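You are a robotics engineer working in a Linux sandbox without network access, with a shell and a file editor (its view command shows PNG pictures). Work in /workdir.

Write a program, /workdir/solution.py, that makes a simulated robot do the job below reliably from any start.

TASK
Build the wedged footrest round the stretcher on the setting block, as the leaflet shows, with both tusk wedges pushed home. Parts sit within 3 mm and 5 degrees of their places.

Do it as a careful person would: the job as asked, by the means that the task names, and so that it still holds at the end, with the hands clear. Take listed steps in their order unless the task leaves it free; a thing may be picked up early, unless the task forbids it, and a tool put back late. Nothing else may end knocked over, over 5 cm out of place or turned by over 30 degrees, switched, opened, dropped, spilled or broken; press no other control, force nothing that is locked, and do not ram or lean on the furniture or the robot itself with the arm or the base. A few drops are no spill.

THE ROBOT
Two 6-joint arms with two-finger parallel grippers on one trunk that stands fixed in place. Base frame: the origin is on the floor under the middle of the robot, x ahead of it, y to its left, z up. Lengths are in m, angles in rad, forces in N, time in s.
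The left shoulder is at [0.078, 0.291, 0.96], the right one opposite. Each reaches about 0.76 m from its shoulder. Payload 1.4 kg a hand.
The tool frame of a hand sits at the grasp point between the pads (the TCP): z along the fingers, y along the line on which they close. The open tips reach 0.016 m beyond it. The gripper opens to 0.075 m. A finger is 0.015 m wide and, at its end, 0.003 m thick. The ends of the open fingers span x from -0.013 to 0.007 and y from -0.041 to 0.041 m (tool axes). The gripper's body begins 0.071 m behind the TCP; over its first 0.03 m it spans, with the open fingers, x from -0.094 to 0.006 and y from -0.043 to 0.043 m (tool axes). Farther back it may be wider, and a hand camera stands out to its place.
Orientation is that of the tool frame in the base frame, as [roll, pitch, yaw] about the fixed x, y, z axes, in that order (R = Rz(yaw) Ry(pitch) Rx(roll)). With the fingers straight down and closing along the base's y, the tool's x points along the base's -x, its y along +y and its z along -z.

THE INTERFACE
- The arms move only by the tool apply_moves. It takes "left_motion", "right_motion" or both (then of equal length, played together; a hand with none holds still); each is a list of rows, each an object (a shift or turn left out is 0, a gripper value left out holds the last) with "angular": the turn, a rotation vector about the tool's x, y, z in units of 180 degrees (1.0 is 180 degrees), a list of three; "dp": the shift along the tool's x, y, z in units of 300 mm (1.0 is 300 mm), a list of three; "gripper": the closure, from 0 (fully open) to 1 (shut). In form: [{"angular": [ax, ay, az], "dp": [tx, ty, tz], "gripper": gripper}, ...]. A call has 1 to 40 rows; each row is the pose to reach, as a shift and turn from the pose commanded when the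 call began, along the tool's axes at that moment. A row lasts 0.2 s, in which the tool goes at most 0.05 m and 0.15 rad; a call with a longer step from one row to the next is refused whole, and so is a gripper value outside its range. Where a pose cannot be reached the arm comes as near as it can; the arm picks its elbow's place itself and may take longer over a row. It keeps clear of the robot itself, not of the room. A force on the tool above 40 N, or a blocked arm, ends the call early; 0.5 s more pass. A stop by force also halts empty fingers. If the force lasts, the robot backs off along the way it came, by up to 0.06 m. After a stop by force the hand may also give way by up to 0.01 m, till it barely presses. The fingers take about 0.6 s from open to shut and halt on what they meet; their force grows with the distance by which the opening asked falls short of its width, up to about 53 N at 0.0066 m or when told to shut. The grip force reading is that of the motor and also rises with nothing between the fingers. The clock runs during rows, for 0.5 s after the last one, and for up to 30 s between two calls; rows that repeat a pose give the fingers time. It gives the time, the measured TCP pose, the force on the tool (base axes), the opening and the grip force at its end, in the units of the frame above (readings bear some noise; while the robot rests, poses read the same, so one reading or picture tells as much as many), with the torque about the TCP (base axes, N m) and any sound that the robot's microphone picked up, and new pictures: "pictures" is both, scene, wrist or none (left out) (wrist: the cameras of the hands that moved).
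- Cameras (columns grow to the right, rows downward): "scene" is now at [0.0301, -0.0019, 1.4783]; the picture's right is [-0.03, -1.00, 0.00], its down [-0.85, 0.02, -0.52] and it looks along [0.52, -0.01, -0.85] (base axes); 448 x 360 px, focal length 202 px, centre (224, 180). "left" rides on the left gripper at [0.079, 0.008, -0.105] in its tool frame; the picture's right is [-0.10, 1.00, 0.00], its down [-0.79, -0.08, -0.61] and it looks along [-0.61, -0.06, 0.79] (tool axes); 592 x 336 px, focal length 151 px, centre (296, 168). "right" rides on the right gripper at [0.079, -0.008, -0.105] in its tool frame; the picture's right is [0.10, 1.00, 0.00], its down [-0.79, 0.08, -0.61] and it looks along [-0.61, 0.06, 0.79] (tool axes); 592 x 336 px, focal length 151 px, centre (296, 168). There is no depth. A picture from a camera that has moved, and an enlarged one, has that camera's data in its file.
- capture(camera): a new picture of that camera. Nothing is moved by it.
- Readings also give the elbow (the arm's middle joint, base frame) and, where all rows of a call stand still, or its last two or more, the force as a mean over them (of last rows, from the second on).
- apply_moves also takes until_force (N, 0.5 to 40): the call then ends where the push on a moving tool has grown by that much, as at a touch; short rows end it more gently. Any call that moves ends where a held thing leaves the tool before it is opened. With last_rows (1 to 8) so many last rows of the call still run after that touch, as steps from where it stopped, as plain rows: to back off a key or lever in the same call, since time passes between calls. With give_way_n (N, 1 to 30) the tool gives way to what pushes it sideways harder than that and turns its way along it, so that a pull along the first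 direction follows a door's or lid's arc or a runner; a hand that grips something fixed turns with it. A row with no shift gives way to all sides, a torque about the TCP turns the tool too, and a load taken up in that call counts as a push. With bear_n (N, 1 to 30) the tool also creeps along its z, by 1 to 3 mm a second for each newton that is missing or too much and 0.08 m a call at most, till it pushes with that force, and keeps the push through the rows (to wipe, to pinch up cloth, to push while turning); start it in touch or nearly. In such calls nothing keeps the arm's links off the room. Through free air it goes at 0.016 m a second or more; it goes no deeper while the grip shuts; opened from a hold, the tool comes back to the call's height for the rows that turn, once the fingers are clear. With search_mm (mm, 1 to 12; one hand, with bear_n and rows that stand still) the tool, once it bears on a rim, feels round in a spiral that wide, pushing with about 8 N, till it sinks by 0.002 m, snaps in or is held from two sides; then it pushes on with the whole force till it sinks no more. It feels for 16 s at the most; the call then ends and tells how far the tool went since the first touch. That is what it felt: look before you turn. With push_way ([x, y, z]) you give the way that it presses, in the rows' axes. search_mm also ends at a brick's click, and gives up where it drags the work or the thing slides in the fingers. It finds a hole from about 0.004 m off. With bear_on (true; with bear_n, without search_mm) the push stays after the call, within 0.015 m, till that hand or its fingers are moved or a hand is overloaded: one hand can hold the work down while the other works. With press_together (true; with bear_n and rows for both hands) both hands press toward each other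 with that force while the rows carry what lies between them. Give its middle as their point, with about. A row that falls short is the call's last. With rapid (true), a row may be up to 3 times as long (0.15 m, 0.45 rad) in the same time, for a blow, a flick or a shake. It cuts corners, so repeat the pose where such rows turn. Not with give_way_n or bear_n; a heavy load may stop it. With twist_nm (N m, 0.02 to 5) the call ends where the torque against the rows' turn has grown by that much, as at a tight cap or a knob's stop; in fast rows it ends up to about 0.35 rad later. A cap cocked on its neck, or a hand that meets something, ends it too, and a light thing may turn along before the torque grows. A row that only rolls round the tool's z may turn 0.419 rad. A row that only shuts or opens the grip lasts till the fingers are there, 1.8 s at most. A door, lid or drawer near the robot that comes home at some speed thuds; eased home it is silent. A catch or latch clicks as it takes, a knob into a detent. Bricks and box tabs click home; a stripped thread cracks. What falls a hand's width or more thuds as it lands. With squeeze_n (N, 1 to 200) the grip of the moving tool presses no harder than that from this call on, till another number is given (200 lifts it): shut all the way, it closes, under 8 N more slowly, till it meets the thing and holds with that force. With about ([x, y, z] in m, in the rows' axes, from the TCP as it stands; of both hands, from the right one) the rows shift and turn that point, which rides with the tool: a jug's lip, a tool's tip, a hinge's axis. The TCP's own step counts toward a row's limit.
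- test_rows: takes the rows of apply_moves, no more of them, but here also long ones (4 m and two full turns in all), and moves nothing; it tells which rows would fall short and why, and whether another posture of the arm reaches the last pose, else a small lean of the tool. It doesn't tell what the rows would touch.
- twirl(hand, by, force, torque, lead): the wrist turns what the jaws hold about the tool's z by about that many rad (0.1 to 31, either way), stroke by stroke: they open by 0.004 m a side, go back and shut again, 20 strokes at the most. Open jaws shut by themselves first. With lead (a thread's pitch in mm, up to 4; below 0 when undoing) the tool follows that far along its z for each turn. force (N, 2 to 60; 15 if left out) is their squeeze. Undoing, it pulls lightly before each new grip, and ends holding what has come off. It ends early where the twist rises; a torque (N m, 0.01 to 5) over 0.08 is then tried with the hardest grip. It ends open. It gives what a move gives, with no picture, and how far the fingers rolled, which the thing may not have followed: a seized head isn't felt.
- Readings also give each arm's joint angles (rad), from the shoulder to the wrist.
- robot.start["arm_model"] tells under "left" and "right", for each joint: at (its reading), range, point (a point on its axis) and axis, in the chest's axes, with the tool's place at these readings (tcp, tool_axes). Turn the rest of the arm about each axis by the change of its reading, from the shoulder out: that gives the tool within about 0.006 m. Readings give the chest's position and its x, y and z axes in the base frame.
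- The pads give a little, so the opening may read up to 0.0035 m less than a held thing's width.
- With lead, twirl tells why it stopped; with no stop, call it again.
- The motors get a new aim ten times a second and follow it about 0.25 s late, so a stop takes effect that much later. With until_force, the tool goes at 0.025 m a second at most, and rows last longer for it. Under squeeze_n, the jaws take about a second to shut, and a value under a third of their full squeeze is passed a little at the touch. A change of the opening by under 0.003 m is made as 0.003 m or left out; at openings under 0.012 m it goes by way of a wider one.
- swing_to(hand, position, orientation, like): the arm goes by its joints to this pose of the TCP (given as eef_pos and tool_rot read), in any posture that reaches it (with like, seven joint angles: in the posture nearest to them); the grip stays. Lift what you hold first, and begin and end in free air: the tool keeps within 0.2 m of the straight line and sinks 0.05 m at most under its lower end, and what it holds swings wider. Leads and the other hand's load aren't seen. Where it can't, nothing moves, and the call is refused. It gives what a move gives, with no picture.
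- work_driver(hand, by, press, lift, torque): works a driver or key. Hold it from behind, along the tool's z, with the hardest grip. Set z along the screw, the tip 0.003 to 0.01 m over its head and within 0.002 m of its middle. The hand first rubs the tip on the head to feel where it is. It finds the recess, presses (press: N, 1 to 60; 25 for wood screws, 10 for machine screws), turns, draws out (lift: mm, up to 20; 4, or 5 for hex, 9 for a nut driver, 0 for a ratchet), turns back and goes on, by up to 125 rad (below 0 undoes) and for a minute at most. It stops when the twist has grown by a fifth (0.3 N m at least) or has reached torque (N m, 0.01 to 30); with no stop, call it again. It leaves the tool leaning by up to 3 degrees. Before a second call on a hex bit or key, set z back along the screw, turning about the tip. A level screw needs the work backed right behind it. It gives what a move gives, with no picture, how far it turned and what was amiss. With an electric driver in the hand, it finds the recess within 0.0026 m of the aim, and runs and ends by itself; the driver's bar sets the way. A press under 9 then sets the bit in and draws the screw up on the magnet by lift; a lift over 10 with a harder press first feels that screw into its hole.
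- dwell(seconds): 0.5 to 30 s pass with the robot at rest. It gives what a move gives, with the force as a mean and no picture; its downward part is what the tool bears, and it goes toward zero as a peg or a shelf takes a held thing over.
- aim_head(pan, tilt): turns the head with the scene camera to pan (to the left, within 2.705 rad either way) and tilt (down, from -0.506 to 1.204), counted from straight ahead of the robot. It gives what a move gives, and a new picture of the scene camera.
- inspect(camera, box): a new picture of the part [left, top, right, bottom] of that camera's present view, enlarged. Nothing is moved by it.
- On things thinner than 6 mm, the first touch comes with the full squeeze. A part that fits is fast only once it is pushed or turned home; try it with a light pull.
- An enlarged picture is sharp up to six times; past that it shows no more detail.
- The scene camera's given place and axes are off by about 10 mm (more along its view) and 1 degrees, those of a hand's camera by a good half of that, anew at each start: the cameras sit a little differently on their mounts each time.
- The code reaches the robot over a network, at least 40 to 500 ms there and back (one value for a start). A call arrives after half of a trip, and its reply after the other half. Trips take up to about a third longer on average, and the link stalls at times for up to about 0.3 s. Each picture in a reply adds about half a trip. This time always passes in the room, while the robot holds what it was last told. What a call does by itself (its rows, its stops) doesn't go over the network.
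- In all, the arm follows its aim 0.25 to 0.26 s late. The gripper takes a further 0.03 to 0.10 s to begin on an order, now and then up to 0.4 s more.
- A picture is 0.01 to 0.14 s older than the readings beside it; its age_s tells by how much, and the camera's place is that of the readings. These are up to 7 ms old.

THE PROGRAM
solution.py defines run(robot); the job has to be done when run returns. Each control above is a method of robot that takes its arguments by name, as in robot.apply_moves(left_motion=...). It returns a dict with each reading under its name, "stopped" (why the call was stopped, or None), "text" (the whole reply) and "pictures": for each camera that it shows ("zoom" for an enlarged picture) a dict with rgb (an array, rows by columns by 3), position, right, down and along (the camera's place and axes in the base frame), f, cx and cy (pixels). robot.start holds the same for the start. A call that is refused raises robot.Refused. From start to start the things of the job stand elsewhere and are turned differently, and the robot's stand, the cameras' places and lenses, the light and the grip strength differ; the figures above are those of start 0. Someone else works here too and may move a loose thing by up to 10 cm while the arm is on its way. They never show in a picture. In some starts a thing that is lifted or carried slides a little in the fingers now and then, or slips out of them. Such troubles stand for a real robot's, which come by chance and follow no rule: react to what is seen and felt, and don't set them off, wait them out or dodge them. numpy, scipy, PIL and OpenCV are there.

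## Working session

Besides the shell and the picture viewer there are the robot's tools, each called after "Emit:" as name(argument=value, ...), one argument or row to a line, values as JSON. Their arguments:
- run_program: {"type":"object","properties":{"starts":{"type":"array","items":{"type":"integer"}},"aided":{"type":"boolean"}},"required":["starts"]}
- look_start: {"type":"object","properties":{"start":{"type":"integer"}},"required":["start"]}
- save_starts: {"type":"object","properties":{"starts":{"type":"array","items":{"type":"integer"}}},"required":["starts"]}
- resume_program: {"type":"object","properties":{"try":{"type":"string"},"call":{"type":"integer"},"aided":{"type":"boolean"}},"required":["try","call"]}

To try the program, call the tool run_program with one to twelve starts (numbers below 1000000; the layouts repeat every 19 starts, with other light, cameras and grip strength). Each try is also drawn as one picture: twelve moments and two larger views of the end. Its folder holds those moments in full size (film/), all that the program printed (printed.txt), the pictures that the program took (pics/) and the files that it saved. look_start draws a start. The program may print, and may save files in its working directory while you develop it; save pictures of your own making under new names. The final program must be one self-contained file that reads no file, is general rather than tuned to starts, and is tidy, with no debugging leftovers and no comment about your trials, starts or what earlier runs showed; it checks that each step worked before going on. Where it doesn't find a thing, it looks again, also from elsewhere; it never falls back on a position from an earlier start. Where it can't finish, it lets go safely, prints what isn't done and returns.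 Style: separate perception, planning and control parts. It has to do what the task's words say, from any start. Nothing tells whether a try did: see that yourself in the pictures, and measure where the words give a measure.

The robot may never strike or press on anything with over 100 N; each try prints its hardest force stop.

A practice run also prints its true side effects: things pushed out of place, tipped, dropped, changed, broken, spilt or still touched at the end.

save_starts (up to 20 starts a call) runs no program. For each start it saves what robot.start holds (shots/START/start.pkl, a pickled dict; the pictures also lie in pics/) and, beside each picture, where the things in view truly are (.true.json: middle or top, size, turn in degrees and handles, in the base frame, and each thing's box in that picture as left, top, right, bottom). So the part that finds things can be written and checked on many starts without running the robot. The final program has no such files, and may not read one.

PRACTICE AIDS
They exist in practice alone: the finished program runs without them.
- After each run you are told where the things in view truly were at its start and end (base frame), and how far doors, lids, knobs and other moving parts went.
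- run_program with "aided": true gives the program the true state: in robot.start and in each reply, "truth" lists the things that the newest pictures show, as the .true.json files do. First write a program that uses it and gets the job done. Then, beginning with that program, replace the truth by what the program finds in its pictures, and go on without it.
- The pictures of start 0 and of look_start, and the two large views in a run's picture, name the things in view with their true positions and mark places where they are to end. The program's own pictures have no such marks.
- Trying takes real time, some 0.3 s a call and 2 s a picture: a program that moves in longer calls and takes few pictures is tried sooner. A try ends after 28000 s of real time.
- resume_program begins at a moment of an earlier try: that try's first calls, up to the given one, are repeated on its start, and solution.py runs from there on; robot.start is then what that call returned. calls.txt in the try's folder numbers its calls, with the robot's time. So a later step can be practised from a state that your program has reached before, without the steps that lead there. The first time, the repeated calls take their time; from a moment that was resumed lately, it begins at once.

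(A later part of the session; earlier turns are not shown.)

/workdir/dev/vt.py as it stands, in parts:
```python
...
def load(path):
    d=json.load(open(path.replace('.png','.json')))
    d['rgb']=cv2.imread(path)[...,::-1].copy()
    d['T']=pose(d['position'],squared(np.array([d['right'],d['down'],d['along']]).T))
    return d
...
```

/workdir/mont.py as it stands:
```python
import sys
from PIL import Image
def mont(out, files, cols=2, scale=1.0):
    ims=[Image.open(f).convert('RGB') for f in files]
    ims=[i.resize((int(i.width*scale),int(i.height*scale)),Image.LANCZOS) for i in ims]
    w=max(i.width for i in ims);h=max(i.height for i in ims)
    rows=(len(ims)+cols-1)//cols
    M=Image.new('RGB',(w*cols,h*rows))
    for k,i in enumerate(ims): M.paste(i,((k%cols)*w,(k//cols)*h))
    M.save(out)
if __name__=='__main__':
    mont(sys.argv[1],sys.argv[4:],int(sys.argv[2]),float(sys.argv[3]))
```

```bash
cd /workdir; cat dev/base0.py dev/kin0.py dev/help0.py dev/vt.py dev/t5.py
```

```text
import numpy as np, pickle, time
from scipy.spatial.transform import Rotation as Rot
np.set_printoptions(precision=4, suppress=True, linewidth=160)
def rv(v): return Rot.from_rotvec(v).as_matrix()
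def logR(R): return Rot.from_matrix(R).as_rotvec()
def T_(R,p):
    T=np.eye(4);T[:3,:3]=R;T[:3,3]=p;return T
DOWN=np.diag([-1.,1.,-1.])
def ori(yaw=0,tilt=0,roll=0):
    return rv([0,0,np.radians(yaw)])@rv([np.radians(roll),0,0])@rv([0,-np.radians(tilt),0])@DOWN
class Dev:
    def __init__(s,robot):
        s.r=robot; s.last=robot.start; s.log=[]; s.n=0
        s.cmd={h:s.meas(h) for h in('left','right')}
        s.rec('start',{},robot.start)
    def meas(s,h,r=None):
        r=r or s.last
        return T_(Rot.from_euler('xyz',r[h+'_tool_rot']).as_matrix(),r[h+'_eef_pos'])
    def rec(s,name,kw,r):
        d={k:v for k,v in r.items() if k!='pictures'}
        d['pictures']={c:{k:v for k,v in p.items() if k!='rgb'} for c,p in (r.get('pictures') or {}).items()}
        s.log.append(dict(n=s.n,name=name,kw=kw,r=d,cmd={h:s.cmd[h].copy() for h in s.cmd}))
    def call(s,name,**kw):
        r=getattr(s.r,name)(**kw); s.n+=1
        if 'left_eef_pos' in r: s.last=r
        s.rec(name,kw,r)
        return r
    def save(s): pickle.dump(s.log,open('log.pkl','wb'))
    def rows(s,h,T,n,grip=None):
        C=s.cmd[h]; dp=C[:3,:3].T@(T[:3,3]-C[:3,3]); w=logR(C[:3,:3].T@T[:3,:3])
        out=[]
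        for i in range(1,n+1):
            row={'dp':list(map(float,dp*i/n/0.3)),'angular':list(map(float,w*i/n/np.pi))}
            if grip is not None: row['gripper']=grip
            out.append(row)
        return out
    def move(s,left=None,right=None,step=0.03,grip=None,nmin=1,hold=0,**kw):
        tg={h:T for h,T in(('left',left),('right',right)) if T is not None}
        n=nmin
        for h,T in tg.items():
            C=s.cmd[h]
            n=max(n,int(np.ceil(np.linalg.norm(T[:3,3]-C[:3,3])/step)),int(np.ceil(np.linalg.norm(logR(C[:3,:3].T@T[:3,:3]))/0.12)))
        a={}
        for h,T in tg.items():
            rows=s.rows(h,T,n,grip); a[h+'_motion']=rows+[rows[-1]]*hold
            s.cmd[h]=T.copy()
        r=s.call('apply_moves',**a,**kw)
        for h in tg:
            M=s.meas(h);C=s.cmd[h]
            print(s.n,h,'t',r['clock'],'cmd',C[:3,3],'err mm',np.round((M[:3,3]-C[:3,3])*1e3,1),'deg',np.round(np.degrees(logR(M[:3,:3]@C[:3,:3].T)),2),'F',r[h+'_wrist_force'],'w',r[h+'_grip_width'],r['stopped'] or '')
        return r
    def zoom(s,cam,u,v,k):
        W,H=(448,360) if cam=='scene' else (592,336)
        w,h=W/k,H/k
        l=min(max(u-w/2,0),W-w);t=min(max(v-h/2,0),H-h)
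        return s.call('inspect',camera=cam,box=[l,t,l+w,t+h])
class Kin:
    def __init__(s,start,h):
        m=start['arm_model'][h]; idx=[0,1,3,4,5,6]; s.idx=idx
        Rc=np.array(start['chest axes']).T; pc=np.array(start['chest position'])
        s.q0=np.array(m['at'])[idx]; s.rng=np.array(m['range'])[idx]
        s.pt=np.array(m['point'])[idx]@Rc.T+pc; s.ax=np.array(m['axis'])[idx]@Rc.T
        s.ax/=np.linalg.norm(s.ax,axis=1)[:,None]
        R=Rot.from_matrix(Rc@np.array(m['tool_axes']).T).as_matrix()
        s.T0=T_(R,Rc@np.array(m['tcp'])+pc)
    def fk(s,q,full=False):
        T=np.eye(4);P=[];A=[]
        for i in range(6):
            P.append(T[:3,:3]@s.pt[i]+T[:3,3]);A.append(T[:3,:3]@s.ax[i])
            R=rv(s.ax[i]*(q[i]-s.q0[i])); T=T@T_(R,s.pt[i]-R@s.pt[i])
        T=T@s.T0
        return (T,np.array(P),np.array(A)) if full else T
    def jac(s,q):
        T,P,A=s.fk(q,True)
        return T,np.vstack([np.cross(A,T[:3,3]-P).T,A.T])
    def ik(s,T,q=None):
        q=(s.q0 if q is None else q).copy()
        for it in range(60):
            F,J=s.jac(q); e=np.r_[T[:3,3]-F[:3,3],0.2*logR(T[:3,:3]@F[:3,:3].T)]; J[3:]*=0.2
            if np.linalg.norm(e)<1e-5:break
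            dq=np.linalg.solve(J.T@J+1e-5*np.eye(6),J.T@e); dq*=min(1,0.3/np.abs(dq).max())
            q=np.clip(q+dq,s.rng[:,0],s.rng[:,1])
        return q,np.linalg.norm(e)
def proj(p,P):
    v=np.asarray(P)-p['position']
    z=v@p['along']; return p['cx']+p['f']*(v@p['right'])/z, p['cy']+p['f']*(v@p['down'])/z
class H:
    def __init__(s,robot):
        s.d=Dev(robot); s.K={h:Kin(robot.start,h) for h in('left','right')}
    def go(s,h,p,yaw,tilt,**kw):
        T=T_(ori(yaw,tilt),p); e=s.K[h].ik(T)[1]
        if e>1e-3: print('UNREACH',h,p,e)
        r=s.d.move(**{h:T},**kw)
        if 'out of reach' in r['text'] or r['stopped']:
            print('   SHORT',[l for l in r['text'].split('\n') if 'reach' in l]); s.d.cmd[h]=s.d.meas(h)
        return r
    def grip(s,h,g,**kw): return s.d.move(**{h:s.d.cmd[h]},grip=g,hold=3,**kw)
    def tr(s,r,name):
        for t in r['truth']:
            if t['name']==name: print('   truth',t)
    def look(s,cam,pts,k):
        r=s.d.call('capture',camera=cam); p=r['pictures'][cam]
        for P in pts:
            u,v=proj(p,P); s.d.zoom(cam,u,v,k)
        return r
import json,sys,glob,pickle,time
for f in('a_math','b_shape','c_parts0','d_fit'): exec(open(f'/workdir/src/{f}.py').read())
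np.set_printoptions(precision=4, suppress=True, linewidth=160)
def load(path):
    d=json.load(open(path.replace('.png','.json')))
    d['rgb']=cv2.imread(path)[...,::-1].copy()
    d['T']=pose(d['position'],squared(np.array([d['right'],d['down'],d['along']]).T))
    return d
def truth_things(truth,S):
    return [Frame(pose(t['centre'],rotation(Z*t['yaw']*DEG)),S[t['name']],name=t['name']) for t in truth if t['name'] in S]
def overlay(fit,view,scale=1.5):
    im=cv2.resize(view.rgb[...,::-1],None,fx=scale,fy=scale,interpolation=cv2.INTER_CUBIC)
    for e in fit.edges:
        if e.view is view:
            w=e.misses(1.2)[1] if hasattr(e,'found') else np.zeros(len(e.pixels))
            for p,ww in zip(e.pixels,w):
                q=((p+0.5)*scale-0.5)*16
                cv2.circle(im,(int(q[0]),int(q[1])),18,(0,200,0) if ww>0.45 else (255,0,255),-1,cv2.LINE_AA,4)
    return im
def sheet(ims,path,cols=2):
    h=max(i.shape[0] for i in ims);w=max(i.shape[1] for i in ims);rows=(len(ims)+cols-1)//cols
    M=np.zeros((h*rows,w*cols,3),np.uint8)
    for k,i in enumerate(ims): M[(k//cols)*h:(k//cols)*h+i.shape[0],(k%cols)*w:(k%cols)*w+i.shape[1]]=i
    cv2.imwrite(path,M)
from scipy.spatial import cKDTree
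from scipy.spatial.transform import Rotation as Rot
def read(r,h): return pose(r[h+'_eef_pos'],Rot.from_euler('xyz',r[h+'_tool_rot']).as_matrix())
MOUNT={'left':pose([0.0792,0.0077,-0.1048],rotation([-0.4967,-0.5477,1.6018])),'right':pose([0.0792,-0.0077,-0.1048],rotation([-0.5338,-0.4842,1.4153]))}
def shape_fit(fits,make,g,keys,S,iters=4,prior=2.0,reach=(5,3)):
    g0=dict(g)
    for it in range(iters):
        D={}
        for k in keys:
            g2=dict(g);g2[k]+=0.003; S2=make(g2); D[k]={}
            for n in S:
                if len(S2[n].samples)!=len(S[n].samples):
                    g2[k]-=0.006; S3=make(g2); g2[k]+=0.006
                    D[k][n]=(S[n].samples[:,:3]-S3[n].samples[:,:3])/0.003 if len(S3[n].samples)==len(S[n].samples) else 0*S[n].samples[:,:3]
                else: D[k][n]=(S2[n].samples[:,:3]-S[n].samples[:,:3])/0.003
                D[k][n][np.abs(D[k][n]).max(1)>0.005]=0
        trees={n:cKDTree(S[n].samples[:,:3]) for n in S}
        H=np.eye(len(keys))/prior**2; b=-np.array([g[k]-g0[k] for k in keys])/prior**2; rs=[]
        for f in fits:
            f.refine(reach); m=len(f.state); A=np.zeros((m+len(keys),)*2); A[:m,:m]=np.eye(m); c=np.r_[-f.state,np.zeros(len(keys))]
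            for e in f.edges:
                idx=trees[e.thing.name].query(e.samples[:,:3])[1]
                Jp=np.einsum('ni,nik->nk',e.normal,e.jacobian(f.unknowns))
                gl=np.einsum('ni,nij->nj',e.normal,e.gain)@e.thing.world[:3,:3]
                Js=np.stack([(gl*D[k][e.thing.name][idx]).sum(1) for k in keys],1)
                J=np.hstack([Jp,Js]); gaps,w=e.misses(1.5 if it<iters-2 else 1.0); A+=(J.T*w)@J; c+=(J.T*w)@gaps; rs.append(gaps[w>0.4])
            Ai=np.linalg.inv(A[:m,:m]); H+=A[m:,m:]-A[m:,:m]@Ai@A[:m,m:]; b+=c[m:]-A[m:,:m]@Ai@c[:m]
        d=np.linalg.solve(H,b)
        for k,v in zip(keys,d): g[k]+=v
        S2=make(g)
        for n in S: S[n].__dict__.update(S2[n].__dict__)
        print('rms',np.concatenate(rs).std(),len(np.concatenate(rs)),np.abs(d).max())
    sd=np.sqrt(np.diag(np.linalg.inv(H)))
    print(', '.join(f'{k}={g[k]:.2f}(±{s:.2f})' for k,s in zip(keys,sd)))
    for f in fits: f.refine((3,))
exec(open('vt.py').read())
F=dict(ax=7,ay=2.1,bx=7.3,by=6.2,cx=7.3,cy=7.5,dx=9.5,dy=19.5,ex=-7,ey=0,fx=-60,fy=3,hx=5.8,hy=0,hz=15.6,ix=-4.5,iy=0,iz=16)
def mk(g):
    S={}
    for sg in(1,-1):
        s=Shape(); m=np.array([1,sg,1])*MM
        P=lambda x,y,z:np.array([x,y,z])*m
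        s.add_edge(P(g['ax'],g['ay'],11),P(g['bx'],g['by'],-11),X,X)
        s.add_edge(P(g['cx'],g['cy'],-16),P(g['dx'],g['dy'],-46),X,X)
        s.add_edge(P(g['ex'],g['ey'],14),P(g['fx'],g['fy'],-40),-sg*Y,-sg*Y)
        s.add_edge(P(g['hx'],g['hy'],g['hz']),P(g['ix'],g['iy'],g['iz']),-sg*Y,-sg*Y)
        s.add_solid([P(x,y,z) for x,y,z in[(6,0.3,15),(-4,0.3,15),(6,1.5,14),(6,5,-14),(6,1.8,-14),(-34,2.5,-14),(-34,5,-14)]])
        s.add_solid([P(x,y,z) for x,y,z in[(6,5,-14),(6,1.8,-14),(-34,2.5,-14),(-34,5,-14),(7,21,-54),(5,5,-54),(-69,5,-54),(-69,21,-54)]])
        S[sg]=s
    return S
S=mk(F)
R='../runs/005_start0/pics/'
class MultiFit(Fit):
    def gather(self,pitch):
        self.edges=[]
        for v in self.views:
            for t in v.things:
                s=v.edges_of(t,v.things,pitch)
                if len(s): self.edges.append(Edges(v,t,s))
        return True
fits=[]
for h,ims in(('left',[(6,7),(10,11),(15,16)]),('right',[(19,20),(24,25),(28,29)])):
    cam=Frame(MOUNT[h]); vs=[]
    for w,ii in zip((0.0751,0.0381,0.0),ims):
        th=[Frame(pose(sg*w/2*Y),S[sg],name=sg) for sg in(1,-1)]
        for i in ii:
            v=View(load(R+f'{i:03d}_zoom.png'),cam); v.things=th; vs.append(v)
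    f=MultiFit(vs[::2],[],{cam:spread(6,0.6)}).explore((16,12,9,6,4,3,2)).refine(); f.views=vs; f.refine(); fits.append(f)
    print(h,difference(cam.local,MOUNT[h]),f.support())
shape_fit(fits,mk,F,[k for k in F if k not in('hy','iy','hz','hx')],S,iters=6)
for f,h in zip(fits,MOUNT): print(h,difference(f.views[0].camera.local,MOUNT[h]),f.support())
sheet([overlay(f,v,1.1) for f in fits for v in f.views],'../v/a.png',3)
D=[]
for s in range(19):
    st=pickle.load(open(f'../shots/{s}/start.pkl','rb'))
    for h in MOUNT:
        cam=Frame(MOUNT[h]); th=[Frame(pose(sg*st[h+'_grip_width']/2*Y),S[sg],name=sg) for sg in(1,-1)]
        f=Fit([View(st['pictures'][h],cam)],th,{cam:spread(6,0.6)},pitch=2).explore((9,6,4,3,2,1)).refine((3,2,2))
        D.append(difference(cam.local,MOUNT[h])); print(s,h,D[-1][:3]*1e3,D[-1][3:]/DEG,f.support())
D=np.array(D);print(D.mean(0),D.std(0))
```

```bash
cd /workdir; ls start0 start0/pics; cat start0/*.txt 2>/dev/null | head -50; python3 - <<'E'
import pickle
st=pickle.load(open('shots/0/start.pkl','rb'))
for k,v in st.items():
    if k not in('pictures','text'): print(k,':',v)
print(st['text'][:3000])
E
cat shots/0/pics/000_scene.true.json | head -80; cat dev/e3.py
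```

```text
start0:
pics

start0/pics:
000_left.json
000_left.png
000_right.json
000_right.png
000_scene.json
000_scene.png
stopped : None
clock : 0.0
left_eef_pos : [0.298, 0.154, 1.0091]
left_tool_rot : [3.14, 0.005, 3.142]
left_wrist_force : [1.3, 0.0, -0.7]
left_wrist_torque : [0.04, 0.01, 0.02]
left_grip_width : 0.0751
left_grasp_force : 0.0
left_joint angles : [0.48, 0.176, 0.0, 1.518, 1.443, 1.576, 0.48]
left_elbow : [0.119, 0.2689, 1.22]
right_eef_pos : [0.2595, -0.4639, 1.0069]
right_tool_rot : [-3.124, 0.001, -3.142]
right_wrist_force : [0.4, 0.2, -0.1]
right_wrist_torque : [-0.01, 0.02, -0.01]
right_grip_width : 0.0751
right_grasp_force : 0.1
right_joint angles : [-0.585, 0.075, 0.0, 1.641, 1.415, 1.585, -0.585]
right_elbow : [0.093, -0.3218, 1.2231]
chest position : [-0.0, 0.0, 0.9602]
chest axes : [[1.0, 0.0004, 0.0], [-0.0004, 1.0, 0.0], [0.0, 0.0, 1.0]]
head pan, tilt : [-0.026, 1.023]
arm_model : {'left': {'at': [0.48031, 0.17575, 0.0, 1.51791, 1.44426, 1.57551, 0.48084], 'range': [[-2.58309, 3.01942], [-1.53589, 2.05949], [0.0, 0.0], [0.03491, 3.05433], [-1.53589, 1.53589], [0.03491, 3.10669], [-2.05949, 2.05949]], 'point': [[0.06, 0.3, -0.0409], [0.0777, 0.2907, 0.0], [0.0777, 0.2907, 0.0], [0.1187, 0.2694, 0.2599], [0.3408, 0.1536, 0.2895], [0.3761, 0.1353, 0.2156], [0.3413, 0.1536, 0.1802]], 'axis': [[0.0, 0.0, -1.0], [0.4621, 0.8868, 0.0], [0.0, 0.0, 0.0], [0.4621, 0.8868, 0.0], [0.4621, 0.8868, 0.0], [0.8868, -0.4621, 0.0038], [-0.0056, -0.0025, 1.0]], 'slides': [False, False, False, False, False, False, False], 'tcp': [0.298, 0.1539, 0.0489], 'tool_axes': [[-1.0, -0.0004, -0.0056], [-0.0004, 1.0, 0.0025], [0.0056, 0.0025, -1.0]]}, 'right': {'at': [-0.58469, 0.07522, 0.0, 1.64009, 1.41546, 1.58511, -0.58434], 'range': [[-2.58309, 3.01942], [-1.53589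, 2.05949], [0.0, 0.0], [0.03491, 3.05433], [-1.53589, 1.53589], [0.03491, 3.10669], [-2.05949, 2.05949]], 'point': [[0.06, -0.3, -0.0409], [0.0767, -0.311, 0.0], [0.0767, -0.311, 0.0], [0.0932, -0.322, 0.2633], [0.3026, -0.4605, 0.2874], [0.3362, -0.4828, 0.2138], [0.3033, -0.4616, 0.1781]], 'axis': [[0.0, 0.0, 1.0], [0.5519, 0.8339, 0.0], [0.0, 0.0, 0.0], [0.5519, 0.8339, 0.0], [0.5519, 0.8339, 0.0], [-0.8339, 0.5519, -0.0109], [0.0011, -0.0179, -0.9998]], 'slides': [False, False, False, False, False, False, False], 'tcp': [0.2594, -0.464, 0.0471], 'tool_axes': [[-1.0, 0.0003, -0.0011], [0.0004, 0.9998, -0.0179], [0.0011, -0.0179, -0.9998]]}}
clock: 0.0
left_eef_pos: [0.298, 0.154, 1.0091]
left_tool_rot: [3.14, 0.005, 3.142]
left_wrist_force: [1.3, 0.0, -0.7]
left_wrist_torque: [0.04, 0.01, 0.02]
left_grip_width: 0.0751
left_grasp_force: 0.0
left_joint angles: [0.48, 0.176, 0.0, 1.518, 1.443, 1.576, 0.48]
left_elbow: [0.119, 0.2689, 1.22]
right_eef_pos: [0.2595, -0.4639, 1.0069]
right_tool_rot: [-3.124, 0.001, -3.142]
right_wrist_force: [0.4, 0.2, -0.1]
right_wrist_torque: [-0.01, 0.02, -0.01]
right_grip_width: 0.0751
right_grasp_force: 0.1
right_joint angles: [-0.585, 0.075, 0.0, 1.641, 1.415, 1.585, -0.585]
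right_elbow: [0.093, -0.3218, 1.2231]
chest position: [-0.0, 0.0, 0.9602]
chest axes: [[1.0, 0.0004, 0.0], [-0.0004, 1.0, 0.0], [0.0, 0.0, 1.0]]
head pan, tilt: [-0.026, 1.023]
{"time_s": 0.0, "things": [{"name": "leg board", "centre": [0.512, 0.18, 0.8], "size": [0.02, 0.136, 0.12], "yaw": -86.0, "tilt": 0, "foot_top_z": [0.74, 0.86], "box": [179, 164, 189, 192]}, {"name": "tusk wedge", "centre": [0.395, 0.027, 0.777], "size": [0.016, 0.012, 0.064], "yaw": -81.0, "tilt": 0, "foot_top_z": [0.745, 0.809], "box": [219, 192, 224, 202]}, {"name": "notched rail", "centre": [0.507, -0.302, 0.756], "size": [0.26, 0.012, 0.032], "yaw": 4.0, "tilt": 0, "foot_top_z": [0.74, 0.772], "box": [291, 148, 311, 203]}, {"name": "tread board", "centre": [0.503, 0.277, 0.749], "size": [0.28, 0.058, 0.018], "yaw": -5.0, "tilt": 0, "foot_top_z": [0.74, 0.758], "box": [149, 179, 171, 211]}, {"name": "leg board", "centre": [0.6, -0.232, 0.8], "size": [0.02, 0.136, 0.12], "yaw": -74.0, "tilt": 0, "foot_top_z": [0.74, 0.86], "box": [270, 129, 294, 171]}, {"name": "tusk wedge", "centre": [0.43, -0.194, 0.777], "size": [0.016, 0.012, 0.064], "yaw": -81.0, "tilt": 0, "foot_top_z": [0.745, 0.809], "box": [274, 182, 281, 192]}, {"name": "notched rail", "centre": [0.499, -0.423, 0.756], "size": [0.26, 0.012, 0.032], "yaw": 148.0, "tilt": 0, "foot_top_z": [0.74, 0.772], "box": [316, 151, 339, 201]}, {"name": "tread board", "centre": [0.491, 0.414, 0.749], "size": [0.28, 0.058, 0.018], "yaw": -4.0, "tilt": 0, "foot_top_z": [0.74, 0.758], "box": [113, 156, 145, 215]}, {"name": "walnut peg", "centre": [0.401, -0.015, 0.766], "size": [0.01, 0.01, 0.04], "yaw": -81.0, "tilt": 0, "foot_top_z": [0.746, 0.786]}, {"name": "walnut peg", "centre": [0.409, -0.059, 0.766], "size": [0.01, 0.01, 0.04], "yaw": -81.0, "tilt":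 0, "foot_top_z": [0.746, 0.786]}, {"name": "walnut peg", "centre": [0.416, -0.102, 0.766], "size": [0.01, 0.01, 0.04], "yaw": -81.0, "tilt": 0, "foot_top_z": [0.746, 0.786]}, {"name": "walnut peg", "centre": [0.423, -0.145, 0.766], "size": [0.01, 0.01, 0.04], "yaw": -81.0, "tilt": 0, "foot_top_z": [0.746, 0.786]}, {"name": "star knob", "centre": [0.446, -0.56, 0.752], "size": [0.04, 0.035, 0.025], "yaw": 90.0, "tilt": 0, "foot_top_z": [0.74, 0.765], "box": [361, 180, 372, 188]}, {"name": "tenoned stretcher", "centre": [0.551, 0.0, 0.799], "size": [0.284, 0.056, 0.018], "yaw": -90.0, "tilt": 0, "foot_top_z": [0.79, 0.808], "box": [193, 155, 262, 169]}, {"name": "peg holder", "centre": [0.412, -0.08, 0.749], "size": [0.27, 0.048, 0.018], "yaw": -81.0, "tilt": 0, "foot_top_z": [0.74, 0.758], "box": [215, 185, 283, 208]}, {"name": "star knob", "centre": [0.526, -0.56, 0.752], "size": [0.04, 0.035, 0.025], "yaw": 90.0, "tilt": 0, "foot_top_z": [0.74, 0.765], "box": [354, 164, 365, 172]}]}def run(robot):
    h=H(robot); d=h.d; go,grip,tr,look=h.go,h.grip,h.tr,h.look
    try:
        # fingers
        go('right',[0.27,-0.3,0.98],0,0)
        go('left',[0.42,0.42,0.80],0,0)
        for hand in('left','right'):
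            for g in(0,0.5,1):
                grip(hand,g); d.call('capture',camera=hand); d.zoom(hand,296,200,2); d.zoom(hand,296,165,5)
        go('left',[0.42,0.42,0.95],0,0)
        go('left',[0.33,0.14,0.90],0,0,grip=0.0)
        go('right',[0.33,-0.03,0.93],70,40)
        look('right',[[0.36,0.10,0.94]],3); look('right',[[0.33,0.10,0.905]],6)
        go('left',[0.33,0.14,0.90],-45,0)
        look('right',[[0.34,0.10,0.94]],3)
        go('left',[0.33,0.14,0.90],45,0)
        look('right',[[0.34,0.14,0.94]],3)
        go('right',[0.30,-0.15,0.95],60,20)
        # wedge
        go('left',[0.395,0.027,0.88],9,0,grip=0.5)
        go('left',[0.395,0.027,0.812],9,0,step=0.01)
        grip('left',1.0)
        go('left',[0.395,0.027,0.9],9,0)
        go('left',[0.34,0.12,0.92],0,0)
        go('right',[0.33,-0.03,0.92],70,40)
        r=look('right',[[0.34,0.12,0.885]],6); tr(r,'tusk wedge')
        go('left',[0.34,0.12,0.92],-70,0)
        r=look('right',[[0.34,0.12,0.885]],6); tr(r,'tusk wedge')
        look('left',[[0.34,0.12,0.895]],6)
        go('right',[0.30,-0.15,0.95],60,20)
        go('left',[0.30,0.1,0.80],0,0); grip('left',0.3)
        go('left',[0.30,0.1,0.95],0,0,grip=0)
        # tread
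        go('left',[0.503,0.277,0.90],-5,10)
        go('left',[0.503,0.277,0.757],-5,10,step=0.015)
        look('left',[[0.41,0.285,0.758]],5)
        r=grip('left',1.0,pictures='wrist');tr(r,'tread board')
        r=go('left',[0.503,0.277,0.95],-5,10,pictures='wrist');tr(r,'tread board')
        r=go('left',[0.40,0.14,1.0],0,10,pictures='wrist');tr(r,'tread board')
        go('right',[0.28,0.0,0.88],70,45)
        r=look('right',[[0.30,0.14,0.975]],6); tr(r,'tread board')
        go('right',[0.30,-0.15,0.95],60,20)
        go('left',[0.503,0.277,0.95],-5,10)
        go('left',[0.503,0.277,0.757],-5,10,step=0.015); grip('left',0)
        go('left',[0.45,0.277,0.95],-5,10)
        # leg from the side
        go('left',[0.45,0.277,0.95],-50,30,grip=1.0)
        go('left',[0.46,0.27,0.87],-60,40)
        look('left',[[0.46,0.19,0.85],[0.512,0.19,0.80]],5)
        go('left',[0.45,0.277,0.95],-50,30)
        # rail
        go('right',[0.40,-0.25,0.95],0,10,grip=0.4)
        go('right',[0.47,-0.305,0.90],4,10)
        go('right',[0.47,-0.305,0.765],4,10,step=0.015)
        r=grip('right',1.0,pictures='wrist');tr(r,'notched rail')
        r=go('right',[0.47,-0.305,0.95],4,10,pictures='wrist');tr(r,'notched rail')
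        r=go('right',[0.38,-0.1,0.93],0,10,pictures='wrist');tr(r,'notched rail')
        go('left',[0.30,0.1,0.95],-70,40)
        go('left',[0.30,0.02,0.94],-70,40)
        r=look('left',[[0.317,-0.1,0.92]],6); tr(r,'notched rail')
        go('left',[0.30,0.02,0.89],-70,40)
        r=look('left',[[0.317,-0.1,0.92]],6); tr(r,'notched rail')
        # block
        go('left',[0.35,0.1,0.92],-20,30)
        go('right',[0.40,-0.3,0.95],0,10)
        go('left',[0.48,0.05,0.85],-20,40)
        look('left',[[0.52,0.03,0.78],[0.551,0.115,0.808]],5)
        go('left',[0.35,0.15,0.92],0,10)
        # pressing on the table
        go('left',[0.33,0.2,0.80],0,0)
        for z in(0.765,0.755,0.745,0.735,0.72,0.70,0.68,0.70,0.73,0.78):
            r=go('left',[0.33,0.2,z],0,0,hold=3,step=0.01); print(r['left_wrist_torque'])
        r=go('left',[0.33,0.2,0.765],0,0,hold=3,step=0.01)
        r=d.call('apply_moves',left_motion=[{}]*30,bear_n=15); print(r['text'])
        r=d.call('dwell',seconds=0.5); print(r['text'])
        r=d.call('apply_moves',left_motion=[{'dp':[0,0,-0.01*i]} for i in range(1,15)]); print(r['text'])
    finally:
        d.save()
```

View /workdir/start0/pics/000_scene.png

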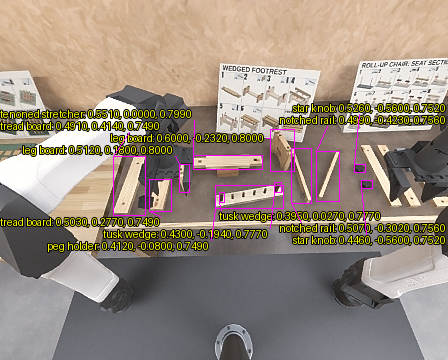

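```bash
cd /workdir; ls runs/002_start0/pics runs/003_start0/pics runs/004_start0/pics runs/005_start0/pics | grep -v json | tr '\n' ' '; ls v
```

```text
runs/002_start0/pics: 000_left.png 000_right.png 000_scene.png 001_zoom.png 002_zoom.png 003_zoom.png 004_zoom.png 005_zoom.png 006_zoom.png 007_zoom.png 008_zoom.png  runs/003_start0/pics: 000_left.png 000_right.png 000_scene.png 001_left.png 001_right.png 001_scene.png 002_scene.png 003_zoom.png 004_zoom.png 005_zoom.png 006_zoom.png 007_zoom.png 008_zoom.png 053_left.png 053_scene.png 054_zoom.png 055_zoom.png 056_left.png 056_scene.png 057_zoom.png 058_zoom.png 059_left.png 059_scene.png 060_zoom.png 061_left.png 061_scene.png 062_zoom.png  runs/004_start0/pics: 000_left.png 000_right.png 000_scene.png 005_left.png 006_zoom.png 007_left.png 007_scene.png 008_left.png 008_scene.png 009_left.png 009_scene.png 012_right.png 013_zoom.png 014_right.png 015_zoom.png 016_zoom.png 018_zoom.png 020_right.png 021_zoom.png 022_zoom.png 027_left.png 027_scene.png 033_left.png 034_zoom.png 035_zoom.png 040_left.png 041_zoom.png 042_zoom.png 044_left.png 044_scene.png 045_left.png 045_scene.png 046_left.png 047_zoom.png 049_right.png 050_zoom.png 052_right.png 053_zoom.png 056_right.png 057_zoom.png 062_right.png 063_zoom.png 064_zoom.png 067_right.png 067_scene.png 068_right.png 068_scene.png 069_right.png 070_zoom.png 072_left.png 073_zoom.png  runs/005_start0/pics: 000_left.png 000_right.png 000_scene.png 005_left.png 006_zoom.png 007_zoom.png 009_left.png 010_zoom.png 011_zoom.png 014_left.png 015_zoom.png 016_zoom.png 018_right.png 019_zoom.png 020_zoom.png 023_right.png 024_zoom.png 025_zoom.png 027_right.png 028_zoom.png 029_zoom.png 035_right.png 036_zoom.png 037_right.png 038_zoom.png 040_right.png 041_zoom.png 044_right.png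 045_zoom.png 055_right.png 056_zoom.png 058_right.png 059_zoom.png 060_left.png 061_zoom.png 071_left.png 072_zoom.png 073_left.png 074_left.png 075_left.png 078_right.png 079_zoom.png 090_left.png 091_zoom.png 092_zoom.png 098_right.png 099_right.png 101_right.png 105_left.png 106_zoom.png 108_left.png 109_zoom.png 114_left.png 115_zoom.png 116_zoom.png a.png
b.png
```

```bash
cd /workdir; python3 mont.py v/a.png 3 1.3 runs/002_start0/pics/00[1-8]_zoom.png; python3 mont.py v/b.png 3 1.0 runs/005_start0/pics/{056,059,061,091,092,115,116,106,109,079}_zoom.png runs/004_start0/pics/{063,064}_zoom.png
```

```text
(no output)
```

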